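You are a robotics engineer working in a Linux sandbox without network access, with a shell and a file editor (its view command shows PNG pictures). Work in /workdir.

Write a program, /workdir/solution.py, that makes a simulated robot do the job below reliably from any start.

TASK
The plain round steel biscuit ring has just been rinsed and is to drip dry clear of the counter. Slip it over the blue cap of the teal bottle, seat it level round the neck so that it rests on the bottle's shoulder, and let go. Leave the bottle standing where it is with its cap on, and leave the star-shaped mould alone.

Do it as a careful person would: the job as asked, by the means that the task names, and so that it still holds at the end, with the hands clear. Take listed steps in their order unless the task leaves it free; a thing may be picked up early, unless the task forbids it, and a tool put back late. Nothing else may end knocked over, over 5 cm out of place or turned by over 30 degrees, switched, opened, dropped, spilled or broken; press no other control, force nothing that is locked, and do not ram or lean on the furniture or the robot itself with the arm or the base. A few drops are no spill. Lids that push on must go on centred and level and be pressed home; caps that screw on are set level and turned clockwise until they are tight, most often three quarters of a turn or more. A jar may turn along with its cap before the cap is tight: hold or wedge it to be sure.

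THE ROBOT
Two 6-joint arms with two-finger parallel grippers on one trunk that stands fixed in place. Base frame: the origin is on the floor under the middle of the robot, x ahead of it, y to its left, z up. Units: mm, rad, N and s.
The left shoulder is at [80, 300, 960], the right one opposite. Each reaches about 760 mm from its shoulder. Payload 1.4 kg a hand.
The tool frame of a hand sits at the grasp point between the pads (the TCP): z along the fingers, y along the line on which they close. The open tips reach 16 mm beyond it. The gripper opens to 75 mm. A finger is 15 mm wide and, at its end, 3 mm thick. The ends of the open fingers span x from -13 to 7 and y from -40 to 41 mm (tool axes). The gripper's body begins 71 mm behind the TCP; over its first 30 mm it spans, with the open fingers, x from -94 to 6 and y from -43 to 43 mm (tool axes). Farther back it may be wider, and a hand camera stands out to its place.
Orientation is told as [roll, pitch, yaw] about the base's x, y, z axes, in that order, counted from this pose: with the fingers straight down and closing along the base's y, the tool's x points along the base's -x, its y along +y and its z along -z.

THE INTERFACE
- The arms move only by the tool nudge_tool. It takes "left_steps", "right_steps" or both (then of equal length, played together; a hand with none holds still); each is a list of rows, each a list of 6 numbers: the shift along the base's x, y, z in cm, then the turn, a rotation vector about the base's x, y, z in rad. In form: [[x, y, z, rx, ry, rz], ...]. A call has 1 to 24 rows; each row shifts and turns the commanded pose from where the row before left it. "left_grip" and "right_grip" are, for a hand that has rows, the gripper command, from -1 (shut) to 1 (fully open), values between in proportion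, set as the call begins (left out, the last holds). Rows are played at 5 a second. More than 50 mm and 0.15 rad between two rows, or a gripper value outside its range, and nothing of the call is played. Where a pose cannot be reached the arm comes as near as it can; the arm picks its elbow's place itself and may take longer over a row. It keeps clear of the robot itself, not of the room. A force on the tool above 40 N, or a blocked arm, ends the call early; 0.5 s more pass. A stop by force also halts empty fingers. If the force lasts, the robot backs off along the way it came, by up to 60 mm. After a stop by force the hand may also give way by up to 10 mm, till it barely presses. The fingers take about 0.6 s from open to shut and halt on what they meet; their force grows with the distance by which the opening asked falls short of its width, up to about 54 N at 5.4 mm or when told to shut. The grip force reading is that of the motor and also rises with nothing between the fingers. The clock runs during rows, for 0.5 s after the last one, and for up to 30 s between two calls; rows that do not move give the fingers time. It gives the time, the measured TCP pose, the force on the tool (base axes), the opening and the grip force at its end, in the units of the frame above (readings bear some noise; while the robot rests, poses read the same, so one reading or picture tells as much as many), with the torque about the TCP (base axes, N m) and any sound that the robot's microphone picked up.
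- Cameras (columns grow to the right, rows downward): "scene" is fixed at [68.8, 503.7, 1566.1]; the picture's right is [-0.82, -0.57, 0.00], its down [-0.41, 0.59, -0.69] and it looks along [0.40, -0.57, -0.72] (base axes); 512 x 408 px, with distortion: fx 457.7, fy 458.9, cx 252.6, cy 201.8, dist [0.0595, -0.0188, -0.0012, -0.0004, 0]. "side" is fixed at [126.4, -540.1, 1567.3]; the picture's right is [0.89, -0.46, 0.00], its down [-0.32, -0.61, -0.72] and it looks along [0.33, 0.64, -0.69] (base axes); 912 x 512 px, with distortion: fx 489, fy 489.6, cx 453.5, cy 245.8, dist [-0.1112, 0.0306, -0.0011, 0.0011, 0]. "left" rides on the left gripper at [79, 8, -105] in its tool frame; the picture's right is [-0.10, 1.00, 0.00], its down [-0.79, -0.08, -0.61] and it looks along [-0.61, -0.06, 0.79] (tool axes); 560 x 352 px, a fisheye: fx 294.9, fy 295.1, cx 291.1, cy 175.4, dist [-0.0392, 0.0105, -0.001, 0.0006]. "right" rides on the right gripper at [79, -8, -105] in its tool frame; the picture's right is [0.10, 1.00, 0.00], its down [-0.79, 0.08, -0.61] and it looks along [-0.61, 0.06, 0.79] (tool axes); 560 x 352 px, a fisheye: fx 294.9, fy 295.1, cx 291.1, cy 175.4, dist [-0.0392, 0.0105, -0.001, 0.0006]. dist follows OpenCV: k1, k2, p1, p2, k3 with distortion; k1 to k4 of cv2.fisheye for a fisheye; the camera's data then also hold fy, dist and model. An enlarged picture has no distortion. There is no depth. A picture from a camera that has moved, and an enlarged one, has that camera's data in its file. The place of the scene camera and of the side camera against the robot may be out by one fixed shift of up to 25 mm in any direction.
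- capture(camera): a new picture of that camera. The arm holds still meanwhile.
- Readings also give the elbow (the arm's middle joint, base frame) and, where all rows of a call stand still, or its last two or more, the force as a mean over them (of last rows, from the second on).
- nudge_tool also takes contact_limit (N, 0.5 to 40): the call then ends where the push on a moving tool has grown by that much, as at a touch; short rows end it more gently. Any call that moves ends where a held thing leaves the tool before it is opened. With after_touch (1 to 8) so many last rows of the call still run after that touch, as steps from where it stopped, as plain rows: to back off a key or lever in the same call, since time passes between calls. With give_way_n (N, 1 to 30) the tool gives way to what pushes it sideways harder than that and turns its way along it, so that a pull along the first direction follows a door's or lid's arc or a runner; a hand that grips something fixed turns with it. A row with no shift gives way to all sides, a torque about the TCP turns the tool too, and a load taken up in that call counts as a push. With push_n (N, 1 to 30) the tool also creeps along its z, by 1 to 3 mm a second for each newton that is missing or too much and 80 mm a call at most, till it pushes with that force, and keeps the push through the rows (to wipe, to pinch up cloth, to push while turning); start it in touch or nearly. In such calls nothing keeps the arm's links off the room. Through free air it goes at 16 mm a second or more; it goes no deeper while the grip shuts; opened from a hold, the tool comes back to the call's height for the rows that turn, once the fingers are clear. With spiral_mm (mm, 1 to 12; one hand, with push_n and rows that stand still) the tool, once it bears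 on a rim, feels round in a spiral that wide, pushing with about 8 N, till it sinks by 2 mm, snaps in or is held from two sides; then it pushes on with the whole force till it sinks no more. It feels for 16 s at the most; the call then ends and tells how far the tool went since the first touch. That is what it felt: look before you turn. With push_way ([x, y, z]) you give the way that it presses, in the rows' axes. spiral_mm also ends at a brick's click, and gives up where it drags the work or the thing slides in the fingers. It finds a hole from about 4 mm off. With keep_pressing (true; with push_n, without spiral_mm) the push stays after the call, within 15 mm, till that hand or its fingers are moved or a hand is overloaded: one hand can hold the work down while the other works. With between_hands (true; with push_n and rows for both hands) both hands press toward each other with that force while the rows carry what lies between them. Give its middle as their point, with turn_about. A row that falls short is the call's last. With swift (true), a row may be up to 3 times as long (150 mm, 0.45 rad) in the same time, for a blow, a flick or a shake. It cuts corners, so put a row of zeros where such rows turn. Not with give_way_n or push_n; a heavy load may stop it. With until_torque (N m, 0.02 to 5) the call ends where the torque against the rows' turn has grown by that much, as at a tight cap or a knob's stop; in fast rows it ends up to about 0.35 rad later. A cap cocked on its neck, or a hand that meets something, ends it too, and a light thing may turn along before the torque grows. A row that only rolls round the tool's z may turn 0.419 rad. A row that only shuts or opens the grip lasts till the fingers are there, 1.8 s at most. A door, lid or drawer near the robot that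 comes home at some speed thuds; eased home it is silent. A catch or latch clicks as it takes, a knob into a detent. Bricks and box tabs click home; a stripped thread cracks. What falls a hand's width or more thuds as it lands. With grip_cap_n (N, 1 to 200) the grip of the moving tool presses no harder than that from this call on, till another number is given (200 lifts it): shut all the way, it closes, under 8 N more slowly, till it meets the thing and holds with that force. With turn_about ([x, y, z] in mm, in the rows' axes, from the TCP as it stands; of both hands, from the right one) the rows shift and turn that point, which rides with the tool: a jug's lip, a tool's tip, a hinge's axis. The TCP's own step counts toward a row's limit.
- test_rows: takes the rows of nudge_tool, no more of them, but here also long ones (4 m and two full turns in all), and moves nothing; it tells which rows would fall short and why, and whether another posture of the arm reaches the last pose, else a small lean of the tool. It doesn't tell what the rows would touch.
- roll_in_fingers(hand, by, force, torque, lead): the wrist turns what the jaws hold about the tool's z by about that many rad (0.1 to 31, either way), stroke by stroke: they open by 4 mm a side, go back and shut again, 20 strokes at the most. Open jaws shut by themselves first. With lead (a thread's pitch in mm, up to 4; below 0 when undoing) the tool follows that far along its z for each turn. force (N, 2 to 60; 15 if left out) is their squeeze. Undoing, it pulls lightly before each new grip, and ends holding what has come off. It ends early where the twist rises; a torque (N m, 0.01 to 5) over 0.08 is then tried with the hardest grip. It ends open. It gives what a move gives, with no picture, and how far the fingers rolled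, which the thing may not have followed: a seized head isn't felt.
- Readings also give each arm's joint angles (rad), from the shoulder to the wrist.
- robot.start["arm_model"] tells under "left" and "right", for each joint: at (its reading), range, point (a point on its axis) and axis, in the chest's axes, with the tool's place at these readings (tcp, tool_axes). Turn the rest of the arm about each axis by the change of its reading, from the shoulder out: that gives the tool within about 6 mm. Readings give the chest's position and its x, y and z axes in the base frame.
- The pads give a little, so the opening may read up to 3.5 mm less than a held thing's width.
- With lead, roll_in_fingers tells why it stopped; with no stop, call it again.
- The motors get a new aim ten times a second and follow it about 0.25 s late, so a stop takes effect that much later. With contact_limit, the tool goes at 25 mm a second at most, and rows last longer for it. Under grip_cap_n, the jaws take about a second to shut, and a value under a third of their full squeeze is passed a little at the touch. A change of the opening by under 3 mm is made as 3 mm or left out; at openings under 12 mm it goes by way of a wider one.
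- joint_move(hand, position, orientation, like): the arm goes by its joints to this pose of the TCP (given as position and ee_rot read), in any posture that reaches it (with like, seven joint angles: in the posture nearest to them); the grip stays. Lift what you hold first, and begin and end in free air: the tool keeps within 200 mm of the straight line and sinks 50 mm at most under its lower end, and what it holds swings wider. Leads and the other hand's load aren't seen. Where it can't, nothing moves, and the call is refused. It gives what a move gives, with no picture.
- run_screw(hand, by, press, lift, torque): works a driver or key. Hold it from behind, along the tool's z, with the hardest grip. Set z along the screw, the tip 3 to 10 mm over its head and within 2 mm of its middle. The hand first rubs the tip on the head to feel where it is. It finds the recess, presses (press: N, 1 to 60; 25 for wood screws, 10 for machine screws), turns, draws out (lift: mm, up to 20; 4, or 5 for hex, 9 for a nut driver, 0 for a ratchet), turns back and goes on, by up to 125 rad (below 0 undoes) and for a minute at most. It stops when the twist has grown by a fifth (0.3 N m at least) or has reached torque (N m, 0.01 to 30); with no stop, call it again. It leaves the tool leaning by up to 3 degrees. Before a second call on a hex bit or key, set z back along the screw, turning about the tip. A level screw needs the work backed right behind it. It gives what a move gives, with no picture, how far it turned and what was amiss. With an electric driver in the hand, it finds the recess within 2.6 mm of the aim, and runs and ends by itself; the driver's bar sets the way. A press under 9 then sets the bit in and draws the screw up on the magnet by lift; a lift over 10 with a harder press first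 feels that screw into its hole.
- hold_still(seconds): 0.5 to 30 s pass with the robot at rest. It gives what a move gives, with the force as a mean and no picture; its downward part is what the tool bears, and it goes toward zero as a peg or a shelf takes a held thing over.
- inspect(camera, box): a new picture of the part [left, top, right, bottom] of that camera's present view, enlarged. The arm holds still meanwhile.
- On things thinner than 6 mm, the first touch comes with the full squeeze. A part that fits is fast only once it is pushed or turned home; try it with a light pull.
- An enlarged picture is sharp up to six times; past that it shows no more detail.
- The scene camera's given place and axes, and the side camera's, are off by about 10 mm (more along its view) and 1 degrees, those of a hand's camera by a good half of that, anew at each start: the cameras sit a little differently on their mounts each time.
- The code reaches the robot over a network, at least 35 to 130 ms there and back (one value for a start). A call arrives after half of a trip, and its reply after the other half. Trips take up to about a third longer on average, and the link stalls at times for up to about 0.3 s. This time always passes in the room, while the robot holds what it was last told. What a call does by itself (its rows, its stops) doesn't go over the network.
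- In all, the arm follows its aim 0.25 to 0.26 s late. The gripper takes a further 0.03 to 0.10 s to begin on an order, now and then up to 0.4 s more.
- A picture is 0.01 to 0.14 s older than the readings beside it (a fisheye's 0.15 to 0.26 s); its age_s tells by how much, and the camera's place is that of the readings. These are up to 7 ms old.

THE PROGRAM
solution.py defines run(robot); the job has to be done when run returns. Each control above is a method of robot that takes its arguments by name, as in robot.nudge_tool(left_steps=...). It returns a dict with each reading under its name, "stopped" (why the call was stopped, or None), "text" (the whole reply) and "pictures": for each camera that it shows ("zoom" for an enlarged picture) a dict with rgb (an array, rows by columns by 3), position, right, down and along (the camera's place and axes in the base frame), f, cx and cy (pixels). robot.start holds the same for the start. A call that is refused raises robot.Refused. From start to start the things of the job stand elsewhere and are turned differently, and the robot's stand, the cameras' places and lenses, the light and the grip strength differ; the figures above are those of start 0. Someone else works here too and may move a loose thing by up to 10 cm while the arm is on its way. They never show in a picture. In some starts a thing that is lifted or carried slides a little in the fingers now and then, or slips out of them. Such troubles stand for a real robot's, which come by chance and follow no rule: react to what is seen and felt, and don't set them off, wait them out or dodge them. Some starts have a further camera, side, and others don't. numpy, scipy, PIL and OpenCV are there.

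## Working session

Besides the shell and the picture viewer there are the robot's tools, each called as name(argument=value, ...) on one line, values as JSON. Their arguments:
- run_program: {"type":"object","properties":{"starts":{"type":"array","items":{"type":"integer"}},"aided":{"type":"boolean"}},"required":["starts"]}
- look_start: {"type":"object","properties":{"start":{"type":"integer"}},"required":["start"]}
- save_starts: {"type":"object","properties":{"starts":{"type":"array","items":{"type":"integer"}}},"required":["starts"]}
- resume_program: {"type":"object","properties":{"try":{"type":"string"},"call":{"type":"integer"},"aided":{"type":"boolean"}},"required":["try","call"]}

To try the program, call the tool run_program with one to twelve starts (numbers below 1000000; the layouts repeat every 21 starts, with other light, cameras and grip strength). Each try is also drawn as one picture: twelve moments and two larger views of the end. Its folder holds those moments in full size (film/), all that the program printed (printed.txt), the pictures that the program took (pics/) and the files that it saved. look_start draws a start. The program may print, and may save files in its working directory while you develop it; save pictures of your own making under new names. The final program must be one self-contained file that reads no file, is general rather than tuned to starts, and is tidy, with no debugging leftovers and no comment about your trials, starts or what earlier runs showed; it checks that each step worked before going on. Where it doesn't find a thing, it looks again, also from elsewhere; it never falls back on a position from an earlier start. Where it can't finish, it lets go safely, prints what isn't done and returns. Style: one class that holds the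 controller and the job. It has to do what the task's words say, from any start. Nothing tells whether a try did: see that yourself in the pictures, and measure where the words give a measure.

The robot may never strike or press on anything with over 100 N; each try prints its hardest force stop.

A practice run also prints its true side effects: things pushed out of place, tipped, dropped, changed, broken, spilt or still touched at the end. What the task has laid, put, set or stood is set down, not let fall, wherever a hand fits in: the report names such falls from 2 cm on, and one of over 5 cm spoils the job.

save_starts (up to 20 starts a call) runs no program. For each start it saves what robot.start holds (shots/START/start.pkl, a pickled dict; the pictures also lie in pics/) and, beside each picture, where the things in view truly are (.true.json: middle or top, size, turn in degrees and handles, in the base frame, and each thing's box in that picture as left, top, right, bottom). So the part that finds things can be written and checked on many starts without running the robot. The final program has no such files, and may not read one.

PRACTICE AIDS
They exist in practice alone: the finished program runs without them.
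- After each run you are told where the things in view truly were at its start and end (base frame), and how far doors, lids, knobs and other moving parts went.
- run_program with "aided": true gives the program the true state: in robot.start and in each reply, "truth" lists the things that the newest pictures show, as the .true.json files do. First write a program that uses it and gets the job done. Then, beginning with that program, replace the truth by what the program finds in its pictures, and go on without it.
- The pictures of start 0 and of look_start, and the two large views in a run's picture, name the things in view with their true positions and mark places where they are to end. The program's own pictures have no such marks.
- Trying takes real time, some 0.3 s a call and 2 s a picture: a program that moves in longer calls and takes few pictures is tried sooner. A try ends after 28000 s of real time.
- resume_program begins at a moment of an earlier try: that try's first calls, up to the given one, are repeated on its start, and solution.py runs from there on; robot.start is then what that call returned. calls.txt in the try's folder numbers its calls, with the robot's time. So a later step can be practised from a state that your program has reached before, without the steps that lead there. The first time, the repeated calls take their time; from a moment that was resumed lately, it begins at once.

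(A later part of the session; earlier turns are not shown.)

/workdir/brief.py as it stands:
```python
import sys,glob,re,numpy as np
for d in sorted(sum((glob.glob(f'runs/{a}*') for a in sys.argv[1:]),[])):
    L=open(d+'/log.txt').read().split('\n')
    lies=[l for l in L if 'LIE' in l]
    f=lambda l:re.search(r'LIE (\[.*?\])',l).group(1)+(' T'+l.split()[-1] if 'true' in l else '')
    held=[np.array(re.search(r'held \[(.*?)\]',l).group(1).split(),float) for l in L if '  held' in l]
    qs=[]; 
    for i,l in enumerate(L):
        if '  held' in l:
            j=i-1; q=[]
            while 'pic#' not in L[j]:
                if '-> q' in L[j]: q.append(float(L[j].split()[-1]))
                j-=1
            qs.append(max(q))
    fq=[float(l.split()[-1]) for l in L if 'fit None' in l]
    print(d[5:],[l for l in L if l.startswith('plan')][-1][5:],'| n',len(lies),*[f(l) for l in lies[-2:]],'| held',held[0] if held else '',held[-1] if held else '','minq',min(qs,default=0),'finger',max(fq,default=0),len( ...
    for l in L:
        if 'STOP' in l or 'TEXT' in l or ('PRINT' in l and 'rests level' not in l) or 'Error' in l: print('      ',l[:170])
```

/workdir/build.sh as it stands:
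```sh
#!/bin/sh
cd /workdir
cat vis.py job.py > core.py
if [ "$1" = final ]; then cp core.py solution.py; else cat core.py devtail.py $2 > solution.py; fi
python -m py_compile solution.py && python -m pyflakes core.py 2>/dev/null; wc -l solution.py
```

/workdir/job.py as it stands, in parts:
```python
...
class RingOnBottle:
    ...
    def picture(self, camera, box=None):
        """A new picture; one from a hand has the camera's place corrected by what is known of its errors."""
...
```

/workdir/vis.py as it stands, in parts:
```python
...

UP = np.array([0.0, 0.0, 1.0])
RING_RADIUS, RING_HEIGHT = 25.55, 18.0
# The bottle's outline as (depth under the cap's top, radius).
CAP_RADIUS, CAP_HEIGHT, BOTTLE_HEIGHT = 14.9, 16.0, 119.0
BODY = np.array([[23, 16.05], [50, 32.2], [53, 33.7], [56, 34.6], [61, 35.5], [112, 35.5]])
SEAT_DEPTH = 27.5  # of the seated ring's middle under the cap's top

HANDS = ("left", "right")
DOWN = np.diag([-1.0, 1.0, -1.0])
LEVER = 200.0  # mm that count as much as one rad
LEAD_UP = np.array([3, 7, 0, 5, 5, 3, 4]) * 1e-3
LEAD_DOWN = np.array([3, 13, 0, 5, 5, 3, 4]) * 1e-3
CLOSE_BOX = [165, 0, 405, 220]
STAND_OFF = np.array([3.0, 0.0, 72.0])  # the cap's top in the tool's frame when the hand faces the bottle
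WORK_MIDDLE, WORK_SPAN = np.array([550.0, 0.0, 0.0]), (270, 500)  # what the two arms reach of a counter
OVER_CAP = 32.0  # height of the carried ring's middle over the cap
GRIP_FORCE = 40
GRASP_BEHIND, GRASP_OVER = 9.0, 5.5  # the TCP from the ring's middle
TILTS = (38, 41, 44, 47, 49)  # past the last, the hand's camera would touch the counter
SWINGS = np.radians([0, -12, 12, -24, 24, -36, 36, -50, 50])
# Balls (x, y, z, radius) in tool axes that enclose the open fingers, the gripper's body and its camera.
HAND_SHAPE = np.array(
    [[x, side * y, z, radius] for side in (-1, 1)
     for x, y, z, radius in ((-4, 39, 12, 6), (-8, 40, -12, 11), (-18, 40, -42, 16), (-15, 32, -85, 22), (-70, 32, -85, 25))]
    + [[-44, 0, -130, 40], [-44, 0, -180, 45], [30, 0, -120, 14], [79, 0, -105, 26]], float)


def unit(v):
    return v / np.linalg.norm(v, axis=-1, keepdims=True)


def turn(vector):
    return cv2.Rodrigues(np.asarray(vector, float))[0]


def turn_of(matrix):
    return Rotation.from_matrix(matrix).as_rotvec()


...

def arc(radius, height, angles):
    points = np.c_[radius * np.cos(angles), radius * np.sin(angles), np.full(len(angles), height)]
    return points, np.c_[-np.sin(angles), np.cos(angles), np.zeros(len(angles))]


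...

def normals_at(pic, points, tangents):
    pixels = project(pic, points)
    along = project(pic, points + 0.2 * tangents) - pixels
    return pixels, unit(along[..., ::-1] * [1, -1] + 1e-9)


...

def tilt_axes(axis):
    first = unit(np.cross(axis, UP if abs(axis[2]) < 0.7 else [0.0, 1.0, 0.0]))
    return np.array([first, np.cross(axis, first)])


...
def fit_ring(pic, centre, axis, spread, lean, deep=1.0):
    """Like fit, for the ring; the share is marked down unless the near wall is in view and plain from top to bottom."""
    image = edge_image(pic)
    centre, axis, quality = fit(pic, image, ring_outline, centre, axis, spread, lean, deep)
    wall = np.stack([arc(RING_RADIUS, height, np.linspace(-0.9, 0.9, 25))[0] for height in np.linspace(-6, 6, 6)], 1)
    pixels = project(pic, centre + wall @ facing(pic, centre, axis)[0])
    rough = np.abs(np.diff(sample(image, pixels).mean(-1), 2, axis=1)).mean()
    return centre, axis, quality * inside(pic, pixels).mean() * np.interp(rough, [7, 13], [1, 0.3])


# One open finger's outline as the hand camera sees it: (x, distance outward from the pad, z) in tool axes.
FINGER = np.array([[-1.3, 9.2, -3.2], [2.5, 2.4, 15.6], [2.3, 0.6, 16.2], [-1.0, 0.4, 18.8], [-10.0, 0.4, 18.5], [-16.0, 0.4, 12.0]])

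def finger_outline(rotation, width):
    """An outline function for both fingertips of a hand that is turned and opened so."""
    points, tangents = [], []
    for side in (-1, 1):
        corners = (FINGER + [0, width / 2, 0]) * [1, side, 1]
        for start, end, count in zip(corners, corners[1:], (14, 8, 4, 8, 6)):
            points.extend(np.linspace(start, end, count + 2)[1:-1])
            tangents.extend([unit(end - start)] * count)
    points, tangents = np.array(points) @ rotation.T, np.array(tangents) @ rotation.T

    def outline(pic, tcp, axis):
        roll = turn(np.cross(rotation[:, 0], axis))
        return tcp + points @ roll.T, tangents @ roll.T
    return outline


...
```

```bash
cd /workdir && python brief.py 019 | cut -c1-200 | grep -v 'emulated\|not both'; for d in runs/019_start{21,23,31,32}; do echo $d; grep 'LIE\|\] \(check\|retake\|release\|seat\)' $d/log.txt | cut -c1-130; done
```

```text
019_start21 left 38 12 True | n 11 [ 0.4 27.3  0.1] T180 [ 1.7 27.   0.4] T179 | held [ 9.   0.7 -7. ] [10.1  0.5 -4. ] minq 0.68 finger 0.92 1 retakes 2
       PRINT mode ('drop', 0.0)
         TEXT heard: thud
019_start22 left 38 0 True | n 7 [ 1.4 27.6  0.3] T180 [ 0.5 27.9  0.8] T180 | held [ 8.2  0.4 -6.2] [ 8.8  0.5 -7.2] minq 0.66 finger 0.94 1 retakes 1
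       PRINT mode ('drop', 0.0)
         TEXT heard: thud
019_start23 left 38 12 True | n 10 [ 1.  27.6  0.3] T180 [ 2.3 26.4  1.2] T179 | held [ 9.7 -0.1 -6.6] [10.7  0.  -6.6] minq 0.62 finger 0.98 1 retakes 2
       PRINT mode ('drop', 0.0, 40)
         TEXT heard: thud
019_start24 right 49 0 False | n 0 | held [ 9.2 -0.4 -5.6] [ 9.2 -0.4 -5.6] minq 0.74 finger 0.92 3 retakes 0
       PRINT mode ('drop', 0.0)
         TEXT heard: thud
       PRINT Not done: the ring isn't seated level.
019_start25 left 47 12 True | n 4 [ 1.9 27.3  0.7] T1 [ 2.6 26.8  2.5] T2 | held [ 9.7  0.5 -7.3] [ 6.6  0.5 -6.4] minq 0.71 finger 0.94 9 retakes 0
       PRINT mode ('drop', 0.0, 80)
019_start26 left 38 0 True | n 4 [ 1.3 28.4  0.1] T180 [ 0.8 27.2  1.1] T179 | held [ 9.3 -0.2 -8.1] [ 7.5  0.1 -6.8] minq 0.73 finger 0.85 10 retakes 0
       PRINT mode ('drop', 0.0)
         TEXT heard: thud
019_start27 left 38 12 True | n 4 [ 1.3 27.6  0.9] T179 [ 0.5 27.5  0.9] T179 | held [ 8.8 -0.3 -5.5] [10.2  0.1 -7. ] minq 0.7 finger 0.92 3 retakes 0
       PRINT mode ('drop', 0.2)
         TEXT heard: thud
019_start28 left 44 0 True | n 7 [ 0.8 27.   0.5] T0 [ 0.6 27.4  1.6] T2 | held [ 7.3  0.6 -6.5] [ 9.3  0.5 -6. ] minq 0.65 finger 0.91 3 retakes 1
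       PRINT mode ('drop', 0.0, 100)
019_start29 right 49 12 True | n 4 [ 0.6 27.6  0.5] T0 [ 1.3 27.9  0.9] T1 | held [ 8.7 -0.3 -7.7] [ 7.7  0.1 -7.5] minq 0.72 finger 0.97 1 retakes 0
       PRINT mode ('drop', 0.3)
         TEXT heard: thud
019_start30 left 38 0 True | n 6 [ 2.3 27.3  0.3] T0 [ 2.9 26.4  1.5] T0 | held [ 7.7  0.4 -6.9] [ 7.2  0.5 -4.4] minq 0.64 finger 0.87 9 retakes 1
       PRINT mode ('overcap',)
019_start31 left 38 0 True | n 7 [ 1.6 27.9  0.6] T1 [ 1.1 27.8  1.4] T1 | held [ 8.2  0.  -6.4] [ 8.6  0.5 -5. ] minq 0.64 finger 0.93 15 retakes 2
       PRINT mode ('drop', 1.0)
019_start32 left 38 24 True | n 10 [ 0.3 27.9  0.1] T180 [ 1.  27.1  0.2] T180 | held [ 8.3  0.4 -6.6] [ 9.5  0.  -6. ] minq 0.71 finger 0.89 19 retakes 2
       PRINT mode ('drop', 0.0, 60)
runs/019_start21
[28] release t=41.1
    LIE [  1.4 -17.    0.4] rel [ 0.4 -1.4 17. ] ax [0.4 0.1] true [ 1.6 -1.5 18. ] 179
[52] seat t=76.0
    LIE [ 0.1 20.6  0.3] rel [  0.    0.1 -20.6] ax [0.3 0. ] true [  2.2  -0.2 -21. ] 179
    LIE [ 1.4 27.3  0.4] rel [ -1.3  -0.3 -27.3] ax [ 0.4 -0. ] true [  0.4  -0.9 -27. ] 179
[56] release t=81.3
[57] check t=83.7
    LIE [ 3.  27.6  9.5] rel [  0.9  -2.9 -27.6] ax [ 6.1 -7.3] true [  2.4  -3.4 -28. ] 170
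[61] retake t=92.5
[68] seat t=102.2
    LIE [ 1.5 20.6  0.3] rel [  1.4  -0.5 -20.6] ax [ 0.2 -0.1] true [  2.6  -1.2 -20. ] 180
    LIE [ 1.2 27.4  0.4] rel [ -1.1  -0.5 -27.4] ax [ 0.2 -0.3] true [  0.   0. -27.] 180
[72] release t=107.1
[73] check t=109.4
    LIE [ 2.9 27.5  9.5] rel [  0.7  -2.8 -27.5] ax [ 6.1 -7.2] true [  1.1  -2.8 -28. ] 170
[77] retake t=118.2
[86] seat t=130.8
    LIE [ 3.2 19.6  0.1] rel [  0.8  -3.1 -19.6] ax [0.1 0.1] true [  2.3  -3.4 -19. ] 180
    LIE [ 0.6 20.5  0.3] rel [  0.6  -0.1 -20.5] ax [-0.1 -0.3] true [  2.2  -0.2 -20. ] 180
    LIE [ 0.4 27.3  0.1] rel [ -0.4   0.2 -27.3] ax [-0.1  0. ] true [  0.   0. -27.] 180
[92] release t=137.8
[93] check t=140.5
    LIE [ 1.7 27.   0.4] rel [ -1.6   0.3 -27. ] ax [0.1 0.4] true [  0.   0. -27.] 179
[98] release t=152.3
runs/019_start23
[25] release t=36.8
    LIE [  3.  -20.2   0.6] rel [-0.9  2.8 20.3] ax [0.4 0.3] true [ 1.1  2.6 20. ] 179
[54] seat t=76.4
    LIE [ 0.9 20.6  0.4] rel [ -0.2  -0.8 -20.6] ax [0.4 0.1] true [  0.7  -1.9 -20. ] 179
    LIE [ 0.7 27.3  0.2] rel [ -0.6  -0.  -27.3] ax [ 0.  -0.2] true [  0.4  -0.9 -27. ] 180
[59] release t=83.1
[60] check t=85.6
    LIE [ 1.6 26.9 10. ] rel [  1.6   0.5 -26.9] ax [9.8 1.5] true [  3.2   0.2 -28. ] 170
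[64] retake t=94.3
[71] seat t=103.9
    LIE [ 0.9 22.1  0.3] rel [ -0.9  -0.2 -22.1] ax [0.3 0.1] true [  0.4  -0.9 -22. ] 180
    LIE [ 0.7 27.2  0.1] rel [ -0.6   0.1 -27.2] ax [ 0.  -0.1] true [  0.9   0.4 -27. ] 180
[75] release t=109.2
[76] check t=111.8
    LIE [ 0.4 26.7  6.4] rel [  0.2   0.3 -26.7] ax [6.3 1. ] true [  2.8   1.1 -27. ] 174
[80] retake t=120.5
[86] seat t=128.7
    LIE [ 1.  20.8  0.3] rel [ -1.   -0.1 -20.8] ax [0.1 0.3] true [  0.   0. -20.] 180
    LIE [ 1.  27.6  0.3] rel [ -1.1   0.1 -27.6] ax [ 0.2 -0.2] true [  0.   0. -27.] 180
[90] release t=133.8
[91] check t=136.5
    LIE [ 2.3 26.4  1.2] rel [ -2.2   0.  -26.4] ax [1.2 0.2] true [  0.   0. -27.] 179
[96] release t=148.0
runs/019_start31
[35] release t=54.3
[65] check t=84.5
    LIE [ 2.9 27.5  9. ] rel [ -1.2  -2.5 -27.5] ax [ 4.4 -7.8] true [  1.1  -2.8 -28. ] 9
[69] retake t=100.8
[78] seat t=113.2
    LIE [ 1.2 22.1  0.6] rel [ -0.5  -1.1 -22.1] ax [ 0.4 -0.5] true [  1.6  -1.5 -22. ] 1
    LIE [ 1.9 27.6  0.4] rel [ -1.9   0.1 -27.6] ax [ 0.3 -0.1] true [  0.   0. -27.] 0
[82] release t=118.5
[83] check t=120.8
    LIE [ 3.5 27.9 10. ] rel [ -1.5  -3.2 -27.9] ax [ 2.7 -9.5] true [  0.1  -3.2 -28. ] 10
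[87] retake t=129.9
[94] seat t=140.4
    LIE [ 1.2 19.7  0.8] rel [  0.7  -1.  -19.7] ax [-0.8  0.1] true [  3.5  -0.8 -20. ] 1
    LIE [ 1.6 27.9  0.6] rel [ -1.6   0.2 -27.9] ax [ 0.5 -0.4] true [  0.   0. -27.] 1
[99] release t=147.0
[100] check t=149.4
    LIE [ 1.1 27.8  1.4] rel [ -1.1   0.  -27.8] ax [ 1.2 -0.6] true [  0.   0. -27.] 1
[105] release t=161.4
runs/019_start32
[29] release t=41.5
    LIE [  0.4 -17.    0.6] rel [-0.1 -0.3 17. ] ax [0.6 0.2] true [ 1.   0.1 18. ] 179
[58] seat t=79.7
    LIE [ 0.8 20.8  0.3] rel [ -0.4   0.7 -20.8] ax [0.3 0.1] true [  0.9   1.1 -20. ] 179
    LIE [ 0.8 27.8  0.1] rel [ -0.7   0.2 -27.8] ax [0.  0.1] true [  0.   0. -27.] 180
[65] release t=89.0
[66] check t=92.1
    LIE [ 3.6 27.5  9.9] rel [ -0.2   3.5 -27.5] ax [2.4 9.5] true [  0.8   4.  -28. ] 170
[70] retake t=100.9
[82] seat t=117.1
    LIE [ 0.6 21.1  0.6] rel [ -0.1   0.5 -21.1] ax [0.6 0.2] true [  0.9   1.1 -21. ] 179
    LIE [ 0.7 27.9  0.3] rel [ -0.6  -0.1 -27.9] ax [0.3 0.1] true [  0.   0. -27.] 180
[89] release t=125.8
[90] check t=128.4
    LIE [ 3.6 27.4 10. ] rel [ -0.6   3.6 -27.4] ax [2.5 9.6] true [  0.8   4.  -28. ] 170
[94] retake t=137.2
[102] seat t=147.8
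    LIE [ 1.2 20.   0.1] rel [ -0.1   1.3 -20. ] ax [0.  0.1] true [  0.9   1.1 -19. ] 180
    LIE [ 0.3 27.9  0.1] rel [  0.1  -0.2 -27.9] ax [0.1 0.1] true [  0.   0. -27.] 180
[106] release t=152.6
[107] check t=155.6
    LIE [ 1.  27.1  0.2] rel [ -0.9   0.  -27.1] ax [-0.2 -0. ] true [  0.   0. -27.] 180
[112] release t=167.4
```

```bash
cd /workdir && python - <<'EOF'
v=open('vis.py').read(); j=open('job.py').read()
def rep(s,a,b):
    assert s.count(a)==1,(s.count(a),a)
    return s.replace(a,b)
v='''"""Slip the steel biscuit ring over the bottle's cap and seat it level on the bottle's shoulder.

Ring, bottle and fingertips are measured by fitting their outlines to the edges in a picture. Close work is steered by
the hand's own camera, which sees all three at once, so the errors of the arm's readings drop out. Lengths are in mm.
"""
'''+v
v=rep(v,'''UP = np.array([0.0, 0.0, 1.0])
RING_RADIUS, RING_HEIGHT = 25.55, 18.0
# The bottle's outline as (depth under the cap's top, radius).
CAP_RADIUS, CAP_HEIGHT, BOTTLE_HEIGHT = 14.9, 16.0, 119.0
BODY''','''UP = np.array([0.0, 0.0, 1.0])

RING_RADIUS, RING_HEIGHT = 25.55, 18.0
CAP_RADIUS, CAP_HEIGHT, BOTTLE_HEIGHT = 14.9, 16.0, 119.0
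# The bottle's outline as (depth under the cap's top, radius).
BODY''')
old=v[v.index("HANDS = ("):v.index("def unit(v):")]
v=rep(v,old,'''HANDS = ("left", "right")
DOWN = np.diag([-1.0, 1.0, -1.0])  # the tool's axes with the fingers straight down
LEVER = 200.0  # mm that count as much as one rad
# By how many rad each joint trails its command when its angle rises, and when it falls.
LEAD_UP = np.array([3, 7, 0, 5, 5, 3, 4]) * 1e-3
LEAD_DOWN = np.array([3, 13, 0, 5, 5, 3, 4]) * 1e-3
# One open finger's outline as the hand's camera sees it: (x, distance outward from the pad, z) in tool axes.
FINGER = np.array([[-1.3, 9.2, -3.2], [2.5, 2.4, 15.6], [2.3, 0.6, 16.2],
                   [-1.0, 0.4, 18.8], [-10.0, 0.4, 18.5], [-16.0, 0.4, 12.0]])
# Balls (x, y, z, radius) in tool axes that enclose the open fingers, the gripper's body and its camera.
HAND_SHAPE = np.array([[-4, -39, 12, 6], [-4, 39, 12, 6], [-8, -40, -12, 11], [-8, 40, -12, 11],
                       [-18, -40, -42, 16], [-18, 40, -42, 16], [-15, -32, -85, 22], [-15, 32, -85, 22],
                       [-70, -32, -85, 25], [-70, 32, -85, 25], [-44, 0, -130, 40], [-44, 0, -180, 45],
                       [30, 0, -120, 14], [79, 0, -105, 26]], float)
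CLOSE_BOX = [165, 0, 405, 220]  # the part of a hand's picture that shows the fingertips and what lies before them
WORK_MIDDLE, WORK_SPAN = np.array([550.0, 0.0, 0.0]), (270, 500)  # what the two arms reach of a counter

GRIP_FORCE = 40
GRASP_BEHIND, GRASP_OVER = 9.0, 5.5  # the TCP from the ring's middle
TILTS = (38, 41, 44, 47, 49)  # degrees of the fingers from straight down; with more the camera touches the counter
SWINGS = np.radians([0, -12, 12, -24, 24, -36, 36, -50, 50])  # of the fingers from the arm's own heading
OVER_CAP = 32.0  # height of the carried ring's middle over the cap
STAND_OFF = np.array([3.0, 0.0, 72.0])  # the cap's top in the tool's frame when the empty hand faces the bottle


''')
old=v[v.index("# One open finger's outline as the hand camera sees it"):v.index("def finger_outline")]
v=rep(v,old,'')
v=rep(v,'''def turn(vector):
''','''def turn(vector):
    """The matrix of a rotation vector."""
''')
v=rep(v,'''def turn_of(matrix):
''','''def turn_of(matrix):
    """The rotation vector of a matrix."""
''')
v=rep(v,'''def arc(radius, height, angles):
''','''def arc(radius, height, angles):
    """Points and tangents of a level circle at these angles."""
''')
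v=rep(v,'''def normals_at(pic, points, tangents):
''','''def normals_at(pic, points, tangents):
    """Pixels of an outline's points, and the outline's normals in the picture."""
''')
v=rep(v,'''def tilt_axes(axis):
''','''def tilt_axes(axis):
    """Two directions square to an axis and to each other."""
''')
v=rep(v,'''    """Like fit, for the ring; the share is marked down unless the near wall is in view and plain from top to bottom."""''',
 '''    """Like fit, for the ring; the share is marked down unless the near wall is in view and plain."""''')
open('vis.py','w').write(v)
EOF
./build.sh final; awk 'length>120 {print FILENAME":"FNR": "$0}' vis.py job.py
```

```text
832 solution.py
job.py:175:             seen, _, quality = fit(pic, edge_image(pic), finger_outline(rotation, width), tcp, rotation[:, 0], 4, 0.015, 2.5)
job.py:197:             centre, axis, quality = max((fit_ring(pic, guess, UP, 3, lean, 4) for guess in guesses), key=lambda one: one[2])
job.py:204:         fits = [fit_ring(pic, self.top - depth * UP, UP, 3, lean) for depth, lean in ((SEAT_DEPTH, 0.05), (SEAT_DEPTH - 5, 0.25))]
job.py:294:                 to_seat = self.shortfall(self.top + (GRASP_OVER - SEAT_DEPTH) * UP - GRASP_BEHIND * ahead(rotation), rotation, 15)
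job.py:298:                     gap = min(self.clearance(tcp + rise * (UP - 0.4 * ahead(rotation)), rotation) for rise in (0, 40, 80))
job.py:330:         cv2.fillConvexPoly(hidden, cv2.convexHull(project(pic, ring_outline(pic, centre, axis)[0]).astype(np.int32)), 255)
```

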